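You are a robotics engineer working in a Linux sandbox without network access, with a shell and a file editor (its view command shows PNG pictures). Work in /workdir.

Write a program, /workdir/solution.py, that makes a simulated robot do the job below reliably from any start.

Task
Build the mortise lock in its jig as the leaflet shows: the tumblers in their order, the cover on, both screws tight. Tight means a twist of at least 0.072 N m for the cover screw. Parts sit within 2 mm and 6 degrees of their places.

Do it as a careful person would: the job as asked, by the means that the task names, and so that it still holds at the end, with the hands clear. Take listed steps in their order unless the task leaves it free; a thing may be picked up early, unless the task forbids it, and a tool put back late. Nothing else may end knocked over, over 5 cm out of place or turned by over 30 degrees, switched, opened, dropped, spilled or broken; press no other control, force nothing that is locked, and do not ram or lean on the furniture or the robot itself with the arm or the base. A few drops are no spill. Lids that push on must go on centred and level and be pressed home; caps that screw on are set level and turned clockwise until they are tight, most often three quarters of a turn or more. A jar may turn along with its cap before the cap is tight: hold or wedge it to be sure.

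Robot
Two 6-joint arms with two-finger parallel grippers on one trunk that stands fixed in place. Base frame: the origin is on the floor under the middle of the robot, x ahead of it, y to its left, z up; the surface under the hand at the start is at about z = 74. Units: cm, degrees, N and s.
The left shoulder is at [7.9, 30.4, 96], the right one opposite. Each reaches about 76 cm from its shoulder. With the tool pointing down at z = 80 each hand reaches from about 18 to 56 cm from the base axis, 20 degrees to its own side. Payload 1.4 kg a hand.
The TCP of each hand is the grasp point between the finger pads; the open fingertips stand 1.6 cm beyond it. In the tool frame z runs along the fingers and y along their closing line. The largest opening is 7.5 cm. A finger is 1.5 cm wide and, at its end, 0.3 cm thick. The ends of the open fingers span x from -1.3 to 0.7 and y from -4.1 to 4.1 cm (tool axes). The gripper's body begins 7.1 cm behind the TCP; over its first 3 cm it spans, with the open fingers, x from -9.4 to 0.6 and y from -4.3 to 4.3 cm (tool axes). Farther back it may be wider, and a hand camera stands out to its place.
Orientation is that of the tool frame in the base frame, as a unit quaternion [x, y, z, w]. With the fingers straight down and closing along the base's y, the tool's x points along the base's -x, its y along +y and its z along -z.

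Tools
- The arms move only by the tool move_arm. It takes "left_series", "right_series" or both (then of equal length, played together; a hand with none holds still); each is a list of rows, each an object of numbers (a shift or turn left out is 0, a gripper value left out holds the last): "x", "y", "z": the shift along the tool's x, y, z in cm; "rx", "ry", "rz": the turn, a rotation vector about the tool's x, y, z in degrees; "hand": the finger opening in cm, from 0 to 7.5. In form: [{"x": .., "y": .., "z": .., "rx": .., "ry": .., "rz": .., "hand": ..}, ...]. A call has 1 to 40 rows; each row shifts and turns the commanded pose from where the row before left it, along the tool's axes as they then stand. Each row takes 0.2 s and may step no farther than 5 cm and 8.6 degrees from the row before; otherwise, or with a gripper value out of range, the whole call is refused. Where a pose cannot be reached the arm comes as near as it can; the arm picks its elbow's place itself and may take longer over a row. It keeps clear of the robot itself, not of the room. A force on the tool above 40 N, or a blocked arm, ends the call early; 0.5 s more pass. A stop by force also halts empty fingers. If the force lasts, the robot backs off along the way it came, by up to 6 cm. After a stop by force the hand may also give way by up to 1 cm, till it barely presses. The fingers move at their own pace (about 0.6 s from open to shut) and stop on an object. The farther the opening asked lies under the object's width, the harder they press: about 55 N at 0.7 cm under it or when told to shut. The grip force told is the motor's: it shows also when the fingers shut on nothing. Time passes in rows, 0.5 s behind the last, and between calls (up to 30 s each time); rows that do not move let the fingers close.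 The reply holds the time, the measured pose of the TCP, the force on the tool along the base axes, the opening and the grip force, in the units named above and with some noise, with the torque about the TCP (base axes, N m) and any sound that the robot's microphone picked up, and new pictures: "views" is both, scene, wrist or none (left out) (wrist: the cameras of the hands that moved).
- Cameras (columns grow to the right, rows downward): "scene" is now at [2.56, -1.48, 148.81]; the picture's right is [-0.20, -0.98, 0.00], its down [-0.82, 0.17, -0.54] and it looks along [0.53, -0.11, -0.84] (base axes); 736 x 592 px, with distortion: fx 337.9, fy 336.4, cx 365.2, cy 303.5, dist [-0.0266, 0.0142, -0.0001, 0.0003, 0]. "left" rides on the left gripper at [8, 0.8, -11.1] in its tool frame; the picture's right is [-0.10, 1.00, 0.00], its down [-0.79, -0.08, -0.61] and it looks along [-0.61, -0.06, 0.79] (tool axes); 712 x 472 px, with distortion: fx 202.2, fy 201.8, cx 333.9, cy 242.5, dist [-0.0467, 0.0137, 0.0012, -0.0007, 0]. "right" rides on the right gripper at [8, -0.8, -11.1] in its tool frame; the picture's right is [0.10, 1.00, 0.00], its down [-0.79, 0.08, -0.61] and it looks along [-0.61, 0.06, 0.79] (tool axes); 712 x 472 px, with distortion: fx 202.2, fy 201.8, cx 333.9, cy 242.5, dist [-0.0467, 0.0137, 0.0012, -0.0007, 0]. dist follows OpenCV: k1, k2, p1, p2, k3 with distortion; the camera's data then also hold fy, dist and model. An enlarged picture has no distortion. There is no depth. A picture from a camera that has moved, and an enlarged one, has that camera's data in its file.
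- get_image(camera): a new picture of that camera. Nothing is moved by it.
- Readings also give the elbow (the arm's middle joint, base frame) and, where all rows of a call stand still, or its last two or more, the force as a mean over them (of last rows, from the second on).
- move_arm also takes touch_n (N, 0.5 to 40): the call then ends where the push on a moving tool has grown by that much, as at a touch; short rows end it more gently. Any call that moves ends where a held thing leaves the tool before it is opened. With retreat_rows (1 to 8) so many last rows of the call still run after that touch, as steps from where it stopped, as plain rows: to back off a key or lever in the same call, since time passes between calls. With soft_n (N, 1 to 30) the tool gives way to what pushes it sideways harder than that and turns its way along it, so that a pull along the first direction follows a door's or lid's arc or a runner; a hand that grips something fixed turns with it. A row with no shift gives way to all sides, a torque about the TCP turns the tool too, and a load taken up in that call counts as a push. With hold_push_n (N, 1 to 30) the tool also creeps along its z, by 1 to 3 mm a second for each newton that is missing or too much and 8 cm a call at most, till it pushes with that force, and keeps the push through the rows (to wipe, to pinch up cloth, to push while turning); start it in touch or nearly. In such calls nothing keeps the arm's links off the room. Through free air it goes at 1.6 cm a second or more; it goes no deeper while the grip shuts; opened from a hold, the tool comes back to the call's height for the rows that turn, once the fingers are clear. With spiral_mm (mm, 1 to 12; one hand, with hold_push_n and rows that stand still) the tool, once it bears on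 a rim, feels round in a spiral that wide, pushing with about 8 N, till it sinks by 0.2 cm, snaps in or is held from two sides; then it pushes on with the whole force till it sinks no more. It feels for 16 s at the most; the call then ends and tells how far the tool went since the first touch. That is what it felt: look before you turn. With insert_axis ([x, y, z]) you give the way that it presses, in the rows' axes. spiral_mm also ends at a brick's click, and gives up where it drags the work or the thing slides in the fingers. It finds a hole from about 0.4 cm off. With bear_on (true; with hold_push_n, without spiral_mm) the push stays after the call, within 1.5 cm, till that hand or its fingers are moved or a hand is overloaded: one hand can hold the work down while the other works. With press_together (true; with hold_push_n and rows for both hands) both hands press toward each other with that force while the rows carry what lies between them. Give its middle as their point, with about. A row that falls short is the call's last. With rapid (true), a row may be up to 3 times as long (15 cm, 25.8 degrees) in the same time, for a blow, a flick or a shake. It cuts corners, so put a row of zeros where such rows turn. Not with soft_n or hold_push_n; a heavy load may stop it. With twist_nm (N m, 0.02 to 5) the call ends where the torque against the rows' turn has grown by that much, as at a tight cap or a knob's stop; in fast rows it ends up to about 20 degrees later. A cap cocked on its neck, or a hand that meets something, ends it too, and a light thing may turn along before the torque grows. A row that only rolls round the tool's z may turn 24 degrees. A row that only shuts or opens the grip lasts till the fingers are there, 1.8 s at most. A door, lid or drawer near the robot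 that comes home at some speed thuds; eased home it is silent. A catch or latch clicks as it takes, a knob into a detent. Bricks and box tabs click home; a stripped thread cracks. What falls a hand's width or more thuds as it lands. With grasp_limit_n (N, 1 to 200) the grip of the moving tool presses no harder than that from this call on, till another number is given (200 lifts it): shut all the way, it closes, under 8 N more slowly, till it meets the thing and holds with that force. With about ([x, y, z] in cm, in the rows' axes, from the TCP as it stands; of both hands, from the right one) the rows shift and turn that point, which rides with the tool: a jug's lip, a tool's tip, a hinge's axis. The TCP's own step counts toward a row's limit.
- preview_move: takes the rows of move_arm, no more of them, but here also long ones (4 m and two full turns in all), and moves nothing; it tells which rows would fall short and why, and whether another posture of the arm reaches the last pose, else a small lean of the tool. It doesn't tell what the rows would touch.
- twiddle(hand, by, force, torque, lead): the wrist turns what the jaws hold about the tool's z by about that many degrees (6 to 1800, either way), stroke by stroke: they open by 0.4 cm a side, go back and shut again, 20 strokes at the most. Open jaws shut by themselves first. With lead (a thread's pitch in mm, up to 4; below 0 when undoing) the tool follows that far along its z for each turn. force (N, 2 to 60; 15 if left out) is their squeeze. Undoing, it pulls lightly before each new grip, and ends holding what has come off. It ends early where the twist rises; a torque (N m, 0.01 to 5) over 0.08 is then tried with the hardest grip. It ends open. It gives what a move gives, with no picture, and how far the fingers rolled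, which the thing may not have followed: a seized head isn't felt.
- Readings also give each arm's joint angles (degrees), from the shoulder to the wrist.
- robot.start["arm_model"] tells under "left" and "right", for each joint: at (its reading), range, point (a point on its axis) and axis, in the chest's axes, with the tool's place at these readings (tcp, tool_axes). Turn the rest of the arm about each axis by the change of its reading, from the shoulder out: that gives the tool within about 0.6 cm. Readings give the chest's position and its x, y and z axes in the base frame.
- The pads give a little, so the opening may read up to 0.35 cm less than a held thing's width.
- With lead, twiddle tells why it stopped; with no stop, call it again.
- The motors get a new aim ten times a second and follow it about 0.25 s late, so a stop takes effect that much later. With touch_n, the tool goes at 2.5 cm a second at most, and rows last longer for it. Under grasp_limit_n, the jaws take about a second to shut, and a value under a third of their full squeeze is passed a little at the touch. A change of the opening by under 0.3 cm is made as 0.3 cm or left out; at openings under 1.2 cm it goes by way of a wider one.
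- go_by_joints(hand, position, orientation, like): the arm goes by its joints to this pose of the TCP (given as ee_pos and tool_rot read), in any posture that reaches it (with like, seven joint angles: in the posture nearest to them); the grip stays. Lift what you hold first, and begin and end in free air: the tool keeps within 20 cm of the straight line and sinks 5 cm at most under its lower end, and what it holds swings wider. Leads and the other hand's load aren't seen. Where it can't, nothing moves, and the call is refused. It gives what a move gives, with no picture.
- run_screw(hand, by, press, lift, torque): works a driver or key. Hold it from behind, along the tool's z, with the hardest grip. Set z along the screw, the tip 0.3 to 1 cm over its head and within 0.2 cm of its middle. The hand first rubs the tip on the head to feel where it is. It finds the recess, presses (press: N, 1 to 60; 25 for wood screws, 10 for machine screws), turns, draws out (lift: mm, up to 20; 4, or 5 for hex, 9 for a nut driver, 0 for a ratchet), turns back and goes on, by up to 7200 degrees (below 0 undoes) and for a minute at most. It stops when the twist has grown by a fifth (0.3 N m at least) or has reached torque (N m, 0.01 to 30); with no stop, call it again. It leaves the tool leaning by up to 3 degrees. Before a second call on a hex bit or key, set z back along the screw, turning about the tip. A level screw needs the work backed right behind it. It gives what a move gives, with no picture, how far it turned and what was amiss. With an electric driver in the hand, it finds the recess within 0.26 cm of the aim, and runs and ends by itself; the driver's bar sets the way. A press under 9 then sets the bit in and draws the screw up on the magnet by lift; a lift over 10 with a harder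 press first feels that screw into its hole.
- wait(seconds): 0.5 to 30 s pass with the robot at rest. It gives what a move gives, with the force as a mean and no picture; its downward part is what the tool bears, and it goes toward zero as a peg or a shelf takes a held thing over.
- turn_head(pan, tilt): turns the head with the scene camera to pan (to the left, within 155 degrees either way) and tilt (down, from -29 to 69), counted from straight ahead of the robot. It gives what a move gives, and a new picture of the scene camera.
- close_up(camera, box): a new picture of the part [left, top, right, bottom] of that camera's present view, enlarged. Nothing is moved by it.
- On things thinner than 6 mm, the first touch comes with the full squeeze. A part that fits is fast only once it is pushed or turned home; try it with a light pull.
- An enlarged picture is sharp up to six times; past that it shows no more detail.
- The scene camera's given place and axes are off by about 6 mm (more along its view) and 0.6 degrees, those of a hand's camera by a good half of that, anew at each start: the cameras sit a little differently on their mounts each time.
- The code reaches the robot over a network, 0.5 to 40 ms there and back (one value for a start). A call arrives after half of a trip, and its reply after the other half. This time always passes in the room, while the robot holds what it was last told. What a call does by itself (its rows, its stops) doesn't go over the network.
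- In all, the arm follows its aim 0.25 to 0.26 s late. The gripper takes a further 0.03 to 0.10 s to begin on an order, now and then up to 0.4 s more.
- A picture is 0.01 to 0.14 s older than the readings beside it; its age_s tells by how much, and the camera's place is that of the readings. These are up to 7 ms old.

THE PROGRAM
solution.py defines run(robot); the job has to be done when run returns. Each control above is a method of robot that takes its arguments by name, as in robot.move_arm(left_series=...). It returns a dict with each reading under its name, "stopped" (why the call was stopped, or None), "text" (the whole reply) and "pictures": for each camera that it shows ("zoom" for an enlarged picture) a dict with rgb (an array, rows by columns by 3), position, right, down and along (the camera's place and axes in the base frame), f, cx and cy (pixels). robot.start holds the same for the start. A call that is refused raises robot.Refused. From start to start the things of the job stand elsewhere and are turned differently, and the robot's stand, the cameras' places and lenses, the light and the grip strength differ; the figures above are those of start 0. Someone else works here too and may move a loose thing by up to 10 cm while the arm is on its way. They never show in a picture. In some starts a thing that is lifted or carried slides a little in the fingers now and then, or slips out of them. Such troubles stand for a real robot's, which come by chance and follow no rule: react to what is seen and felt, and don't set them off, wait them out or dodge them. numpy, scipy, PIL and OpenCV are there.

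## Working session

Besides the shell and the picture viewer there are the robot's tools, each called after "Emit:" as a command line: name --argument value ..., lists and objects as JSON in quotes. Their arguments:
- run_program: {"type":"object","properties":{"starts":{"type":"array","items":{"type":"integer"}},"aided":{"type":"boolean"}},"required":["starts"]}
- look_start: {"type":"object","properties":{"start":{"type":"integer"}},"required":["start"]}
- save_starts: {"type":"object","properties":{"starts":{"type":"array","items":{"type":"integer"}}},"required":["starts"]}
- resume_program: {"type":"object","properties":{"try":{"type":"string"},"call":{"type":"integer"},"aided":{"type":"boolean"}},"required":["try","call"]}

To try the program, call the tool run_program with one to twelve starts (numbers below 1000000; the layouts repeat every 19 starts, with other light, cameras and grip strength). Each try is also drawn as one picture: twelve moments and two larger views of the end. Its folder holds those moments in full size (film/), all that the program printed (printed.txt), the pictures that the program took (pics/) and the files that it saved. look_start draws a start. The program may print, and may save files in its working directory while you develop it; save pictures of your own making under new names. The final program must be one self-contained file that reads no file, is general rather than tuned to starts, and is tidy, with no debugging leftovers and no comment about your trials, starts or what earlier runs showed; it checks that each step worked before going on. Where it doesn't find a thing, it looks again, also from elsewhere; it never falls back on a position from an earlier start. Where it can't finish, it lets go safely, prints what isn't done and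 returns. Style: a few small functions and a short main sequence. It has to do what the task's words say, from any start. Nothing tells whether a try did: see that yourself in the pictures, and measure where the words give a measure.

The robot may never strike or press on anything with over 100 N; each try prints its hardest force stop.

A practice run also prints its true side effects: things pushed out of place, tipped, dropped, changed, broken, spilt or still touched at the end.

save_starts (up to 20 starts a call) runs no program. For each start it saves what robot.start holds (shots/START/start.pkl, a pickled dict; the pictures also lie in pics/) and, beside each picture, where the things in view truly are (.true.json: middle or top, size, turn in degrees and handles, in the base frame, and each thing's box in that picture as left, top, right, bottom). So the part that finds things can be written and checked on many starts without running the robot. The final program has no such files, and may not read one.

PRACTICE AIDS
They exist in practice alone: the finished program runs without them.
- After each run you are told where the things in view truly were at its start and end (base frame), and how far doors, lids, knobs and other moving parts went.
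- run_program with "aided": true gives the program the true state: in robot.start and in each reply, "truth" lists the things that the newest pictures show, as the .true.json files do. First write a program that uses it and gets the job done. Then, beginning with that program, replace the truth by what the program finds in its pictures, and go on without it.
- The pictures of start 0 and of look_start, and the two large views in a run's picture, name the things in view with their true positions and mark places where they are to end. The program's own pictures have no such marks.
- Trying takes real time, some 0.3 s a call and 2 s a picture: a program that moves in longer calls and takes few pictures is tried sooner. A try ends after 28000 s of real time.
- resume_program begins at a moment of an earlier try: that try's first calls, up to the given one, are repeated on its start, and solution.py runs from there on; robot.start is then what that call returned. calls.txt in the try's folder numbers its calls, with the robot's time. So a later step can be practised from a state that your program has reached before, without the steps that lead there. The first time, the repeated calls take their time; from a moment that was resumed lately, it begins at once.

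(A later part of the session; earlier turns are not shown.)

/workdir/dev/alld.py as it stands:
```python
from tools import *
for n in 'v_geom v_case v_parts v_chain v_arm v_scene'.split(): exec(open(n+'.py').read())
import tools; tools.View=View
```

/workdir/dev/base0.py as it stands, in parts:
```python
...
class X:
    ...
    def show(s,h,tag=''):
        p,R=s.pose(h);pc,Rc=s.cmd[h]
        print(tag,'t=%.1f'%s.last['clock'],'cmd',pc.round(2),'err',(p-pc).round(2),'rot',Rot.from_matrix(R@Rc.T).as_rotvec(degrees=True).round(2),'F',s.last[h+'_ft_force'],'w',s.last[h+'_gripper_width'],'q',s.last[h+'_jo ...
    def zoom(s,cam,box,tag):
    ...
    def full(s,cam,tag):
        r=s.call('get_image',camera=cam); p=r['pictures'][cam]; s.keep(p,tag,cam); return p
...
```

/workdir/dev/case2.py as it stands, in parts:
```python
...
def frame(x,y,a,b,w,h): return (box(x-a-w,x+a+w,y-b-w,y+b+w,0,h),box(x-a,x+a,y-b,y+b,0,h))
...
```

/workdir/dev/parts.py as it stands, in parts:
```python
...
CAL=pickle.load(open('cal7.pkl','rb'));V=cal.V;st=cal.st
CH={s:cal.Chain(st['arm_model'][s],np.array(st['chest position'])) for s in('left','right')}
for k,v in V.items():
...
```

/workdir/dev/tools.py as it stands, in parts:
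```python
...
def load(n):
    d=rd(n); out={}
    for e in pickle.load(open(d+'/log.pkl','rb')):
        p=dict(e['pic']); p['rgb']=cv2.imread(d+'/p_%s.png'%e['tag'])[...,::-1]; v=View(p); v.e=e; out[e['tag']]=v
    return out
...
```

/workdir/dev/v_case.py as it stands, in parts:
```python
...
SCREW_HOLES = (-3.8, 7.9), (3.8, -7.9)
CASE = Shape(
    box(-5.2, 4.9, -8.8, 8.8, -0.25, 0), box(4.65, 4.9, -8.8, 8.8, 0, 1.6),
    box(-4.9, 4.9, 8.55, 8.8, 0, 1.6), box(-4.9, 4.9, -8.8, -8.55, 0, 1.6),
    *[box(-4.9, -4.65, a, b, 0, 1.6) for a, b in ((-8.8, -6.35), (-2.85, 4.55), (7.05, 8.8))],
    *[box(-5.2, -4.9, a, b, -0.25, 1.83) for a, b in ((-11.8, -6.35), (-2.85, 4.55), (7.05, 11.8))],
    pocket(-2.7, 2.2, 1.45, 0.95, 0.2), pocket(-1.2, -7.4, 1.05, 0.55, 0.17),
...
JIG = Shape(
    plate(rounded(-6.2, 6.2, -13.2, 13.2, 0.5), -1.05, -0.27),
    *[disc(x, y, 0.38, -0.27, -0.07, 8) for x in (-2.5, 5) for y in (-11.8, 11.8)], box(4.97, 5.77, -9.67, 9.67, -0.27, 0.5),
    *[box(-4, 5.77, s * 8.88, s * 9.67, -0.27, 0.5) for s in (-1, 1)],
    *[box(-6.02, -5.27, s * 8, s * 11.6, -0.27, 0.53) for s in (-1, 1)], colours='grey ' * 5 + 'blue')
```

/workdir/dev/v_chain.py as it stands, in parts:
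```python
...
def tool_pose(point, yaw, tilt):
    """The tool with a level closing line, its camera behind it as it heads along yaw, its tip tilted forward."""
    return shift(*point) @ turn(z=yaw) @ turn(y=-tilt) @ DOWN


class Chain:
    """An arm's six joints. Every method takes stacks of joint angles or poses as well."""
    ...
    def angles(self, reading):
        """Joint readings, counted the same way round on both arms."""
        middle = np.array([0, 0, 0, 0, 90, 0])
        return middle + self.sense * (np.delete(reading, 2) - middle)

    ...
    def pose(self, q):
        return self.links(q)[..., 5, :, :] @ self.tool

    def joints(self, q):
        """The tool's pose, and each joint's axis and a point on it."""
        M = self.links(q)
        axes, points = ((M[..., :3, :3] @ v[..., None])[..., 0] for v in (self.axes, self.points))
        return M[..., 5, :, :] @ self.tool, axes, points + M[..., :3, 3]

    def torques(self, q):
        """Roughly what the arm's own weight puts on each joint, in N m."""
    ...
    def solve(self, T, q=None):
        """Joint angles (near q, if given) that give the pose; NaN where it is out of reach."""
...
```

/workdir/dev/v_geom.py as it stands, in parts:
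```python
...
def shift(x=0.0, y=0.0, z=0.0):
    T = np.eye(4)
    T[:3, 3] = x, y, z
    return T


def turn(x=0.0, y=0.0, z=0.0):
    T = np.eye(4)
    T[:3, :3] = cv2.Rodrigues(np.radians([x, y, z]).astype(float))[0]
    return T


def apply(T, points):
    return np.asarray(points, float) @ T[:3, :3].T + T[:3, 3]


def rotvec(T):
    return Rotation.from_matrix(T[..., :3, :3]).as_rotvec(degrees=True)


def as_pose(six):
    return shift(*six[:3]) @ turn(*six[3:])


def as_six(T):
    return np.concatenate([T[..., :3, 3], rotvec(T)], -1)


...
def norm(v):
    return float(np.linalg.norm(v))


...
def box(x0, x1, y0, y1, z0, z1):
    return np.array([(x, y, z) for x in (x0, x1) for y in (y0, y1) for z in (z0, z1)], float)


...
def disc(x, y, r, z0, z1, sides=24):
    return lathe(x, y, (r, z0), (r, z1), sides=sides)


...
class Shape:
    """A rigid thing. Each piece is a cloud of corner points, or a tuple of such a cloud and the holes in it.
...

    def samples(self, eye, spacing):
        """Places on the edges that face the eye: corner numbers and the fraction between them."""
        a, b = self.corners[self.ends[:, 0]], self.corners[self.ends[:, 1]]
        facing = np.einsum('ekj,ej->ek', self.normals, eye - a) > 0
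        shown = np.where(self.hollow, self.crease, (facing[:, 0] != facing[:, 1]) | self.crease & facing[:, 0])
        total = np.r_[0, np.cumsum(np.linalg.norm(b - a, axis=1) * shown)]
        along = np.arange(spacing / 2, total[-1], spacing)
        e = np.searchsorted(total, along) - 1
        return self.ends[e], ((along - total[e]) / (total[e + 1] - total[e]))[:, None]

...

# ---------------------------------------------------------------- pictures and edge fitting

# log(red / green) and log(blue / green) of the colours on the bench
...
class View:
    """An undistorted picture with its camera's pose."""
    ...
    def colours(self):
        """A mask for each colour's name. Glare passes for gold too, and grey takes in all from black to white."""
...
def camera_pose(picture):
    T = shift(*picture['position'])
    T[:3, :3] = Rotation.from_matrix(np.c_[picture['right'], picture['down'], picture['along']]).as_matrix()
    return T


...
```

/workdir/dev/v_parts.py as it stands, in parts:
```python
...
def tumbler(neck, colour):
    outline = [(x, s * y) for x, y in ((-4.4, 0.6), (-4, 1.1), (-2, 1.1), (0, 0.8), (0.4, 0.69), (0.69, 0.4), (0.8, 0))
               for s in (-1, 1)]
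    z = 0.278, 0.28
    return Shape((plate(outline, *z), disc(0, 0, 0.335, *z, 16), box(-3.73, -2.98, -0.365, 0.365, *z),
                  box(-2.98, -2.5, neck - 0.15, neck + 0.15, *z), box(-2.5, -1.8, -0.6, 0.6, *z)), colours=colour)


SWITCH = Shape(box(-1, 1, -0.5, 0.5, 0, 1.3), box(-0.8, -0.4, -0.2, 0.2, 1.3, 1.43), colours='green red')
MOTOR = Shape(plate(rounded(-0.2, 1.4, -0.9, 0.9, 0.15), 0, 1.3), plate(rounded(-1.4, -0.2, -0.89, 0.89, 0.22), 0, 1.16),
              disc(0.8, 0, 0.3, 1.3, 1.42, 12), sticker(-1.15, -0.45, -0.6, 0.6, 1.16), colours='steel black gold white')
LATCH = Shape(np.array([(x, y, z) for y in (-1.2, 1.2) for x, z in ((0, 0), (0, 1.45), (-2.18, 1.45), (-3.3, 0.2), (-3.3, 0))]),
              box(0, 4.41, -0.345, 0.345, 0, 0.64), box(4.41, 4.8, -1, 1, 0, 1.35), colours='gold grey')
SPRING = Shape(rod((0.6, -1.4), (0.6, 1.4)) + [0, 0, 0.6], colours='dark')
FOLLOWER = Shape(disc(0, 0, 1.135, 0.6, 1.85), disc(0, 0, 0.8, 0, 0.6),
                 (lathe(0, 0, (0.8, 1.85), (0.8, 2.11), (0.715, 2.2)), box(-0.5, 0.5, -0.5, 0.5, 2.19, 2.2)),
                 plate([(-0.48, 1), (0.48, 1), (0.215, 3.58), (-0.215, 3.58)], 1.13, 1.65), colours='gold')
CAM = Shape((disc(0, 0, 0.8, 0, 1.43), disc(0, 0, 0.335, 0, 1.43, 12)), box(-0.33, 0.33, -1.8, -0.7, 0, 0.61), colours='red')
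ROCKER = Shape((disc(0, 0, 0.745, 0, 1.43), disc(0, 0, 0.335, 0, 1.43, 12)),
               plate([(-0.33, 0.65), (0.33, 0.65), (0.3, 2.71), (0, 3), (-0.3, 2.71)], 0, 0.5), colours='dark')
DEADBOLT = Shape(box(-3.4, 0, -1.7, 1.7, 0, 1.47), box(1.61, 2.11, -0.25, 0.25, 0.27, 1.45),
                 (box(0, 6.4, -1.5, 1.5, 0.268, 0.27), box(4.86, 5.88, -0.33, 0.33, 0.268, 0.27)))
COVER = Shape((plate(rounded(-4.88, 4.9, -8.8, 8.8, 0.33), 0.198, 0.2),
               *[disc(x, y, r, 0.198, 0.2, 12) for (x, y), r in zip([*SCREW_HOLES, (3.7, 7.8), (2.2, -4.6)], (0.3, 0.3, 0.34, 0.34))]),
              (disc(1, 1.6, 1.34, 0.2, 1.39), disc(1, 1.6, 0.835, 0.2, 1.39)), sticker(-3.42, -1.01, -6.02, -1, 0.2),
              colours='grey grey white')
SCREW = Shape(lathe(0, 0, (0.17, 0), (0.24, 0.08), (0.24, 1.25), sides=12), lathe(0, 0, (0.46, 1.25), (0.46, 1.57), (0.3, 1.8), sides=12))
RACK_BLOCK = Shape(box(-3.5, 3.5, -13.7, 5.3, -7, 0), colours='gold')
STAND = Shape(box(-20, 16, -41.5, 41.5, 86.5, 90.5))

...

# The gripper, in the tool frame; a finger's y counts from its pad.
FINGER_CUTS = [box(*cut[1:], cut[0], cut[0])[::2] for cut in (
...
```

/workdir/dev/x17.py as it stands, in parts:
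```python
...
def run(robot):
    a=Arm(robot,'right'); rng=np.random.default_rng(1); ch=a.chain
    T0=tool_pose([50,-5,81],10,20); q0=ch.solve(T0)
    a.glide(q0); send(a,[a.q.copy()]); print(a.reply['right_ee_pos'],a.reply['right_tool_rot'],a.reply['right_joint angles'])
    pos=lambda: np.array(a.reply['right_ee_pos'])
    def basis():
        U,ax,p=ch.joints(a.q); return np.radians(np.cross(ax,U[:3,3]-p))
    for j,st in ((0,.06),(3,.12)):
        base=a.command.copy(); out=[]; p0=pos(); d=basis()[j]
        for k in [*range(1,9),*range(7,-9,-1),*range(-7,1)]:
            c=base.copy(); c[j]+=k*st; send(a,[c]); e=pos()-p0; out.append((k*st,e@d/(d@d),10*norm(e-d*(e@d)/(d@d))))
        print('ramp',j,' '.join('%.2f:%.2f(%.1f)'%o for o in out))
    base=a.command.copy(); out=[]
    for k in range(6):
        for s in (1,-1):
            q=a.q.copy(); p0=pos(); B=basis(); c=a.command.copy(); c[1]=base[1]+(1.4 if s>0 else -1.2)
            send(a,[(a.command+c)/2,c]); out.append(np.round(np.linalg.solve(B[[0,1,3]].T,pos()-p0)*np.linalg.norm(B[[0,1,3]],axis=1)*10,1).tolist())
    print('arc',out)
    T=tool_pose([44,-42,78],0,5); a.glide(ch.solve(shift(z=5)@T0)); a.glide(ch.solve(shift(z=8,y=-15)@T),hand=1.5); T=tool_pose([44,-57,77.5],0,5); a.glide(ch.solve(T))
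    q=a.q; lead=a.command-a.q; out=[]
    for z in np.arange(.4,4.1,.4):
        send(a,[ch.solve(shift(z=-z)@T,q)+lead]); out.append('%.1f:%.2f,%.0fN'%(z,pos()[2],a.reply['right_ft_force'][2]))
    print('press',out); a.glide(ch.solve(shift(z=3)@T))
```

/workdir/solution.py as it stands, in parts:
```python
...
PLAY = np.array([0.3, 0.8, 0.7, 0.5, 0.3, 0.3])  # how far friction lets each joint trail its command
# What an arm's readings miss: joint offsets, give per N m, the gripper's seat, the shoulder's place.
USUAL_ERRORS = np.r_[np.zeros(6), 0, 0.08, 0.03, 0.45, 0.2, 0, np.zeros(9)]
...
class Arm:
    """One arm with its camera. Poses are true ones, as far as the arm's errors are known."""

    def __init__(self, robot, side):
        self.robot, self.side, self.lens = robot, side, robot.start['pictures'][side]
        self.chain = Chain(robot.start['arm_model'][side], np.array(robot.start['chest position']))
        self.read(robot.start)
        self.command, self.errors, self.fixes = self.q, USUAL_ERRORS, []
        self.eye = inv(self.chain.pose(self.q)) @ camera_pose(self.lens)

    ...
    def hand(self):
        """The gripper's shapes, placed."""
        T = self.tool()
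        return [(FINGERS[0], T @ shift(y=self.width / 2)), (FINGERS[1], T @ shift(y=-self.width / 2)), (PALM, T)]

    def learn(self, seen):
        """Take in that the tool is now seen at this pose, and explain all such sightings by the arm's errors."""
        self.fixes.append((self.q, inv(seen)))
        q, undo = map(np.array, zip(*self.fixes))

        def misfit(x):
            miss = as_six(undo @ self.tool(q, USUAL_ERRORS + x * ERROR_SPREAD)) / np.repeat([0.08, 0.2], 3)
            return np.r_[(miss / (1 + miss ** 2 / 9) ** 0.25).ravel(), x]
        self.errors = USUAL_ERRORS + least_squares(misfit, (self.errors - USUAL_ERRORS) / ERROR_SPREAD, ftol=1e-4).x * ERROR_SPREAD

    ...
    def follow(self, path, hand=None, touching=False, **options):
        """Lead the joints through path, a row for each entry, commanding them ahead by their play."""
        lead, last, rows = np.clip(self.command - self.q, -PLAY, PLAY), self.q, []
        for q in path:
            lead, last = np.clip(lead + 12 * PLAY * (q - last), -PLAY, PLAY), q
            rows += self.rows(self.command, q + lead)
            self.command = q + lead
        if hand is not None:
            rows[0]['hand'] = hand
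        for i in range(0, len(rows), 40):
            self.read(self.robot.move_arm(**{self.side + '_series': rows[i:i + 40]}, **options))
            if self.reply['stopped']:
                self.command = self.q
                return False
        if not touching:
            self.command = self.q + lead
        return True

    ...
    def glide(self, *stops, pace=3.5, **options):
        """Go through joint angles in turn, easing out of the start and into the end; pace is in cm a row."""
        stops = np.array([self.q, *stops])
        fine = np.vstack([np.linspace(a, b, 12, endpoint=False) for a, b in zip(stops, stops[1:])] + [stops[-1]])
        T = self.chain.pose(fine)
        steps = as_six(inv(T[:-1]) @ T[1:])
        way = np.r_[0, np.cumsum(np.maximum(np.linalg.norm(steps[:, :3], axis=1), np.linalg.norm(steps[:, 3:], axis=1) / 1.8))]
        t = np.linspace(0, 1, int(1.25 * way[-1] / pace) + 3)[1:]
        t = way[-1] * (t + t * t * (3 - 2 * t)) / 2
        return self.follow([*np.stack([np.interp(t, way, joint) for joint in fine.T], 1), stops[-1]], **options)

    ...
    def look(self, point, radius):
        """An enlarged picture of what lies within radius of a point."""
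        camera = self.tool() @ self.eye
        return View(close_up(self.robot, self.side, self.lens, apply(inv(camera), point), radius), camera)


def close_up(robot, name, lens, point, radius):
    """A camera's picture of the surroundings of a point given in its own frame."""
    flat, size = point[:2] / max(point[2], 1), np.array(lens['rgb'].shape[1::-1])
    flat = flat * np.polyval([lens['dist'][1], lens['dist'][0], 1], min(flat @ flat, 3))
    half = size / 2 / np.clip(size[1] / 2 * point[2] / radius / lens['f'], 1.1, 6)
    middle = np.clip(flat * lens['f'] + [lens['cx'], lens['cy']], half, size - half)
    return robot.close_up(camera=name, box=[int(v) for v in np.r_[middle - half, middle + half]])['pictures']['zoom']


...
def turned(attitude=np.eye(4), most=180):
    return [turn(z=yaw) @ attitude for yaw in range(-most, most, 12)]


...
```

```bash
cd /workdir/dev
python3 - <<'E'
s=open('v_parts.py').read()
a=s.index("# The gripper, in the tool frame")
s=s[:a]+'''# The gripper, in the tool frame. A finger is given by cuts (z, x0, x1, y0, y1); its y counts from its pad.
FINGER_CUTS = np.array([(-5, -9.4, 0.45, 0.3, 2.4), (-3, -6, 0.44, 0.11, 1.54), (-1.14, -3.3, 0.44, 0.05, 0.76), (1.6, -0.72, 0.4, 0.01, 0.28)])
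FINGERS = [Shape(*[np.vstack([box(*cut[1:], cut[0], cut[0])[::2] for cut in FINGER_CUTS[k:k + 2]]) * [1, s, 1] for k in range(3)])
           for s in (1, -1)]
PALM = Shape(box(-9.6, 0.5, -4.5, 4.5, -8.2, -5), disc(-4.4, 0, 3.2, -27, -8.2, 8))
CAMERA = Shape(np.vstack([box(7, 9.8, -2, 2, -13.1, -10.3), box(-2, -1, -1, 1, -13, -11)]))
PINCH = shift(-0.15, 0, 1.3)

# For keeping clear of things the gripper is a set of balls (x, y, z, radius, share of the opening).
BALLS = np.array([
    *[(x, s * y, z, 0, s / 2) for z in (1.6, 1.3, 1, 0.7, 0.3, -0.3, -1.14, -2, -3, -4, -5)
      for x0, x1, *ys in [[np.interp(z, FINGER_CUTS[:, 0], column) for column in FINGER_CUTS.T[1:]]]
      for x, y, s in product(np.linspace(x0, x1, 5), ys, (1, -1))],
    *[(x, y, -6.6, 1.9, 0) for x, y in product((-8.3, -5.8, -3.3, -0.8), (-3.3, 0, 3.3))],
    *[(-4.4, 0, z, 3.6, 0) for z in (-10, -14, -18, -22, -25)], (4, 0, -12, 1.2, 0), (8.4, -0.8, -11.7, 1.7, 0), (8.4, 0.8, -11.7, 1.7, 0)])
'''
s=s.replace("STAND = Shape","""LOCK = Shape(*JIG.clouds[:1], *CASE.clouds, *JIG.clouds[1:], colours=' '.join(JIG.colours[:1] + CASE.colours + JIG.colours[1:]))
STAND = Shape""")
open('v_parts.py','w').write(s)

s=open('v_geom.py').read()
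s=s.replace('''    def samples(self, eye, spacing):''','''    def gaps(self, points, reach):
        """At least how far points (in the shape's frame) are from the shape, up to reach; negative inside it."""
        gap = np.full(len(points), float(reach))
        near = np.flatnonzero(np.linalg.norm(points - self.middle, axis=1) < self.radius + reach)
        for (planes, *_), (cloud, *_) in zip(self.pieces, self.clouds):
            i = near[((points[near] > cloud.min(0) - reach) & (points[near] < cloud.max(0) + reach)).all(1)]
            gap[i] = np.minimum(gap[i], (points[i] @ planes[:, :3].T + planes[:, 3]).max(1))
        return gap

    def samples(self, eye, spacing):''')
s=s.replace('''# ---------------------------------------------------------------- pictures and edge fitting
''','''def clearance(items, balls, reach=3.0):
    """For each set of balls (x, y, z, radius), its least gap to the placed shapes, up to reach."""
    flat = balls.reshape(-1, 4)
    gap = np.full(len(flat), reach)
    for (shape, T), chosen in product(items, (flat[:, 3] == 0, flat[:, 3] > 0)):
        radii = flat[chosen, 3]
        gap[chosen] = np.minimum(gap[chosen], shape.gaps(apply(inv(T), flat[chosen, :3]), reach + radii.max(initial=0)) - radii)
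    return gap.reshape(balls.shape[:-1]).min(-1)


# ---------------------------------------------------------------- pictures and edge fitting
''')
s=s.replace('''    return np.asarray(points, float) @ T[:3, :3].T + T[:3, 3]''','''    return np.asarray(points, float) @ T[:3, :3].T + T[:3, 3]


def carry(T, balls):
    """Balls (x, y, z, radius) under each of a stack of poses."""
    points = balls[..., :3] @ T[..., :3, :3].swapaxes(-1, -2) + T[..., None, :3, 3]
    return np.concatenate([points, np.broadcast_to(balls[..., 3:4], (*points.shape[:-1], 1))], -1)''')
open('v_geom.py','w').write(s)
E
cat > v_arm.py <<'E'


# ---------------------------------------------------------------- the arms

PLAY = np.array([0.25, 0.9, 0.2, 0.1, 0.1, 0.1])  # how far friction makes each joint trail its command
TAKE_UP = np.array([1, 10, 3, 1, 1, 1])  # how much of that builds up for each degree that it turns
TUCKED = np.array([0, 0, 95, 80, 90, 0])
# What an arm's readings miss: joint offsets, give per N m, the gripper's seat, the shoulder's place.
USUAL_ERRORS = np.r_[np.zeros(6), 0, 0.08, 0.03, 0.45, 0.2, 0, np.zeros(9)]
ERROR_SPREAD = np.r_[np.full(6, 2.0), 0.01, 0.04, 0.05, 0.3, 0.3, 0.01, np.full(3, 0.1), np.full(3, 0.3), 2, 2, 0.2]


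class Arm:
    """One arm with its camera. Poses are true ones, as far as the arm's errors are known."""

    def __init__(self, robot, side):
        self.robot, self.side, self.lens = robot, side, robot.start['pictures'][side]
        self.chain = Chain(robot.start['arm_model'][side], np.array(robot.start['chest position']))
        self.read(robot.start)
        self.command, self.errors, self.fixes = self.q, USUAL_ERRORS, []
        self.eye = inv(self.chain.pose(self.q)) @ camera_pose(self.lens)
        self.parked = TUCKED + np.eye(6)[0] * np.sign(self.chain.points[0, 1]) * 80
        self.limbs = [Shape(np.vstack([box(-4, 4, -4, 4, -4, 4) + p for p in self.chain.points[k:k + 2]])) for k in (1, 2)]
        self.load = []  # the shape in the fingers, with its pose in the tool frame

    def read(self, reply):
        T = shift(*reply[self.side + '_ee_pos'])
        T[:3, :3] = Rotation.from_quat(reply[self.side + '_tool_rot']).as_matrix()
        coarse = self.chain.angles(reply[self.side + '_joint angles'])
        fine = self.chain.solve(T, coarse)
        self.q = fine if np.isfinite(fine).all() else coarse
        self.width, self.reply = reply[self.side + '_gripper_width'], reply

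    def bend(self, q, errors):
        return errors[:6] + errors[6:12] * self.chain.torques(q)

    def tool(self, q=None, errors=None):
        q, errors = self.q if q is None else q, self.errors if errors is None else errors
        return shift(*errors[18:]) @ self.chain.pose(q + self.bend(q, errors)) @ as_pose(errors[12:18])

    def joints_for(self, T, near=None):
        q = self.chain.solve(shift(*-self.errors[18:]) @ T @ inv(as_pose(self.errors[12:18])), near)
        return q - self.bend(q - self.bend(q, self.errors), self.errors)

    def learn(self, seen):
        """Take in that the tool is now seen at this pose, and explain all such sightings by the arm's errors."""
        self.fixes.append((self.q, inv(seen)))
        q, undo = map(np.array, zip(*self.fixes))

        def misfit(x):
            miss = as_six(undo @ self.tool(q, USUAL_ERRORS + x * ERROR_SPREAD)) / np.repeat([0.08, 0.2], 3)
            return np.r_[(miss / (1 + miss ** 2 / 9) ** 0.25).ravel(), x]
        self.errors = USUAL_ERRORS + least_squares(misfit, (self.errors - USUAL_ERRORS) / ERROR_SPREAD, ftol=1e-4).x * ERROR_SPREAD

    def hand(self, T=None):
        """The gripper's shapes, placed."""
        T = self.tool() if T is None else T
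        return [(FINGERS[0], T @ shift(y=self.width / 2)), (FINGERS[1], T @ shift(y=-self.width / 2)), (PALM, T)]

    def body(self, q=None):
        """All of the arm's shapes and its load, placed."""
        q = self.q if q is None else q
        T, links = self.tool(q), shift(*self.errors[18:]) @ self.chain.links(q + self.bend(q, self.errors))
        return [*self.hand(T), (CAMERA, T), *zip(self.limbs, links[1:]), *[(shape, T @ held) for shape, held in self.load]]

    def balls(self, q):
        """The arm and its load as balls, for each of a stack of joint angles."""
        riding = np.vstack([gripper_balls(self.width), *[np.pad(apply(held, shape.corners), ((0, 0), (0, 1))) for shape, held in self.load]])
        p = self.chain.joints(q + self.bend(q, self.errors))[2] + self.errors[18:]
        limbs = np.concatenate([np.linspace(p[..., k, :], p[..., k + 1, :], 6, axis=-2)[..., 1:, :] for k in (1, 2)], -2)
        return np.concatenate([carry(self.tool(q), riding), np.insert(limbs, 3, 4.5, -1)], -2)

    def follow(self, path, hand=None, touching=False, **options):
        """Lead the joints through path, a row for each entry, commanding them ahead by their play."""
        lead, last, rows = np.clip(self.command - self.q, -PLAY, PLAY), self.q, []
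        for q in path:
            lead, last = np.clip(lead + TAKE_UP * (q - last), -PLAY, PLAY), q
            rows += self.rows(self.command, q + lead)
            self.command = q + lead
        if hand is not None:
            rows[0]['hand'] = float(hand)
        for i in range(0, len(rows), 40):
            self.read(self.robot.move_arm(**{self.side + '_series': rows[i:i + 40]}, **options))
            if self.reply['stopped']:
                self.command = self.q
                return False
        if not touching:
            self.command = self.q + lead
        return True

    def rows(self, a, b):
        step = as_six(inv(self.chain.pose(a)) @ self.chain.pose(b))
        if norm(step[:3]) > 4.8 or norm(step[3:]) > 8.3 or np.abs(b - a).max() > 10:
            return self.rows(a, (a + b) / 2) + self.rows((a + b) / 2, b)
        return [dict(zip(('x', 'y', 'z', 'rx', 'ry', 'rz'), map(float, step)))]

    def glide(self, *stops, pace=3.5, **options):
        """Go through joint angles in turn, easing out of the start and into the end; pace is in cm a row."""
        stops = np.array([self.q, *stops])
        fine = np.vstack([np.linspace(a, b, 12, endpoint=False) for a, b in zip(stops, stops[1:])] + [stops[-1]])
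        T = self.chain.pose(fine)
        steps = as_six(inv(T[:-1]) @ T[1:])
        way = np.r_[0, np.cumsum(np.maximum(np.linalg.norm(steps[:, :3], axis=1), np.linalg.norm(steps[:, 3:], axis=1) / 1.8))]
        t = np.linspace(0, 1, int(1.25 * way[-1] / pace) + 3)[1:]
        t = way[-1] * (t + t * t * (3 - 2 * t)) / 2
        return self.follow(np.stack([np.interp(t, way, joint) for joint in fine.T], 1), **options)

    def move(self, T, pace=1.0, **options):
        """A short, nearly straight move of the tool."""
        q = self.joints_for(T, self.q)
        if not np.isfinite(q).all():
            raise Setback('the %s arm cannot reach there' % self.side)
        return self.glide(q, pace=pace, **options)

    def settle(self, T, sideways=0.06, upright=0.12, tries=7):
        """Move till the fingertips are this near to where the pose has them; the joints stick, so it takes a few goes."""
        for _ in range(tries):
            miss = (T @ PINCH - self.tool() @ PINCH)[:3, 3]
            if norm(miss[:2]) < sideways and abs(miss[2]) < upright and norm(rotvec(inv(T) @ self.tool())) < 0.8:
                break
            self.move(T)

    def grip(self, width, force=200):
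        self.read(self.robot.move_arm(**{self.side + '_series': [{'hand': float(width)}]}, grasp_limit_n=force))

    def look(self, point, radius):
        """An enlarged picture of what lies within radius of a point."""
        camera = self.tool() @ self.eye
        return View(close_up(self.robot, self.side, self.lens, apply(inv(camera), point), radius), camera)


class Setback(Exception):
    """A step did not come off."""


def gripper_balls(width):
    return BALLS[:, :4] + np.multiply.outer(width, np.outer(BALLS[:, 4], [0, 1, 0, 0]))


def close_up(robot, name, lens, point, radius):
    """A camera's picture of the surroundings of a point given in its own frame."""
    flat, size = point[:2] / max(point[2], 1), np.array(lens['rgb'].shape[1::-1])
    flat = flat * np.polyval([lens['dist'][1], lens['dist'][0], 1], min(flat @ flat, 3))
    half = size / 2 / np.clip(size[1] / 2 * point[2] / radius / lens['f'], 1.1, 6)
    middle = np.clip(flat * lens['f'] + [lens['cx'], lens['cy']], half, size - half)
    return robot.close_up(camera=name, box=[int(v) for v in np.r_[middle - half, middle + half]])['pictures']['zoom']
E
cat > v_kit.py <<'E'


# ---------------------------------------------------------------- the parts

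ALONG, ACROSS, ANY = (0, 180), (90, 270), range(0, 360, 15)  # headings of the hand on a part


class Part:
    """A part of the lock.

    seat is its pose in the lock, and entry how far above that it first meets what guides it in. A grip is
    (x, y, height of the fingertips, headings of the hand, width), in the part's frame; the better ones come first.
    """

    def __init__(self, name, shape, seat, entry, grips, attitude=np.eye(4), raised=0.0, same=(np.eye(4),), opening=1.0):
        self.name, self.shape, self.seat, self.entry, self.grips = name, shape, seat, entry, grips
        self.attitude, self.raised, self.same, self.opening = attitude, raised, same, opening
        self.pose, self.done = None, False

    @cached_property
    def grasps(self):
        """Tool poses on the part at which the fingers keep clear of the rest of it, their widths, and their ranks."""
        G, widths, ranks = map(np.array, zip(*[
            (tool_pose((x, y, tip + 0.3 * np.cos(tilt) + 0.56 * abs(np.sin(tilt))), heading, np.degrees(tilt)) @ inv(PINCH), width, rank)
            for rank, (x, y, tip, headings, width) in enumerate(self.grips)
            for heading, tilt in product(headings, np.radians(range(-60, 61, 6)))]))
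        free = clearance([(self.shape, np.eye(4))], carry(G, gripper_balls(widths + 0.4)), 0.3) > 0.1
        return G[free], widths[free], ranks[free]

    @property
    def middle(self):
        return apply(self.pose, self.shape.middle)


def kit():
    """The parts in the leaflet's order."""
    def hub(width, *tips):
        return [(0, 0, tip, ANY, width) for tip in tips]
    return [
        Part('switch', SWITCH, shift(-1.2, -7.4), 0.4, [(0, 0, 0.6, ALONG, 1.0), (0, 0, 0.6, ACROSS, 2.0)]),
        Part('motor', MOTOR, shift(-2.7, 2.2), 0.4, [(0.1, 0, 0.55, ALONG, 1.8), (0, 0, 0.55, ACROSS, 2.8)]),
        Part('latch', LATCH, shift(-3.1, 5.8), 1.83, [(x, 0, 0.12, ALONG, 0.69) for x in (1.1, 1.6, 2.1)]),
        Part('spring', SPRING, shift(3.17, 5.8), 1.5, [(0, 0, 0.36, ALONG, 1.2)], same=(np.eye(4), turn(z=180)), opening=0.4),
        Part('follower', FOLLOWER, shift(1, 1.6, -0.35) @ turn(z=2), 0.6, hub(2.27, 1.0, 1.2)),
        Part('cam', CAM, shift(-2.4, -1), 1.6, hub(1.6, 0.7, 0.85)),
        Part('rocker', ROCKER, shift(3.4, -1.2), 1.6, hub(1.49, 0.7, 0.85)),
        Part('deadbolt', DEADBOLT, shift(-3.04, -4.6), 2.25, [(-0.6, 0, 0.8, ALONG, 3.4), (-0.35, 0, 0.8, ALONG, 3.4), (-1.7, 0, 0.55, ACROSS, 3.4)]),
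        *[Part(name + ' tumbler', tumbler(neck, colour), shift(2.2, -4.6, z), 2.25 - z, [(-3, 0, -0.2, ALONG, 2.2)], raised=0.8)
          for name, colour, neck, z in (('brass', 'gold', 0.35, 0.3), ('black', 'black', 0, 0.6), ('steel', 'steel', -0.35, 0.9))],
        Part('cover', COVER, shift(z=1.6), 0.65, [(1, 1.6, 0.4, ANY, 2.68)], raised=1.2),
        *[Part(name + ' screw', SCREW, shift(x, y, 1.4), 0.4, [(0, 0, 0.9, ALONG, 0.92)], turn(y=80), same=turned())
          for name, (x, y) in zip(('left', 'right'), SCREW_HOLES)]]
E
python3 - <<'E'
from alld import *
V=load(10); print(list(V))
E
```

```text
['kr0', 'kr1', 'kr2', 'kr3', 'kr4', 'kr5', 'kr6', 'kr7', 'kr8', 'kr9', 'kr10', 'kr11', 'kr12', 'kr13', 'kr14', 'kr15', 'kr16', 'kr17', 'kr18', 'kr19', 'kr20', 'kr21', 'kr22', 'kr23', 'deadbolt0', 'deadbolt2', 'deadbolt3', 'deadbolt4', 'brass_tumbler0', 'brass_tumbler1', 'brass_tumbler2', 'brass_tumbler3', 'brass_tumbler4', 'black_tumbler0', 'black_tumbler1', 'black_tumbler2', 'black_tumbler3', 'black_tumbler4', 'steel_tumbler0', 'steel_tumbler1', 'steel_tumbler2', 'steel_tumbler3', 'steel_tumbler4', 'bolt_switch0', 'bolt_switch1', 'bolt_switch2', 'bolt_switch3', 'bolt_switch4', 'mortise_cover0', 'mortise_cover1', 'mortise_cover2', 'mortise_cover3', 'mortise_cover4', 'cover_screw0', 'cover_screw1', 'cover_screw2', 'cover_screw3', 'cover_screw4', 'kl0', 'kl1', 'kl2', 'kl3', 'kl4', 'kl5', 'kl6', 'kl7', 'kl8', 'kl9', 'kl10', 'kl11', 'kl12', 'kl13', 'kl14', 'kl15', 'kl16', 'kl17', 'kl18', 'kl19', 'kl20', 'kl21', 'kl22', 'kl23', 'latch_bolt0', 'latch_bolt1', 'latch_bolt2', 'latch_bolt3', 'latch_bolt4', 'bolt_spring0', 'bolt_spring1', 'bolt_spring2', 'bolt_spring3', 'bolt_spring4', 'spindle_follower0', 'spindle_follower1', 'spindle_follower2', 'spindle_follower3', 'spindle_follower4',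 'spindle_follower5', 'return_rocker0', 'return_rocker1', 'return_rocker2', 'return_rocker3', 'return_rocker4', 'throw_cam0', 'throw_cam1', 'throw_cam2', 'throw_cam3', 'throw_cam4', 'clutch_motor0', 'clutch_motor1', 'clutch_motor2', 'clutch_motor3', 'clutch_motor4', 'clutch_motor5']
```

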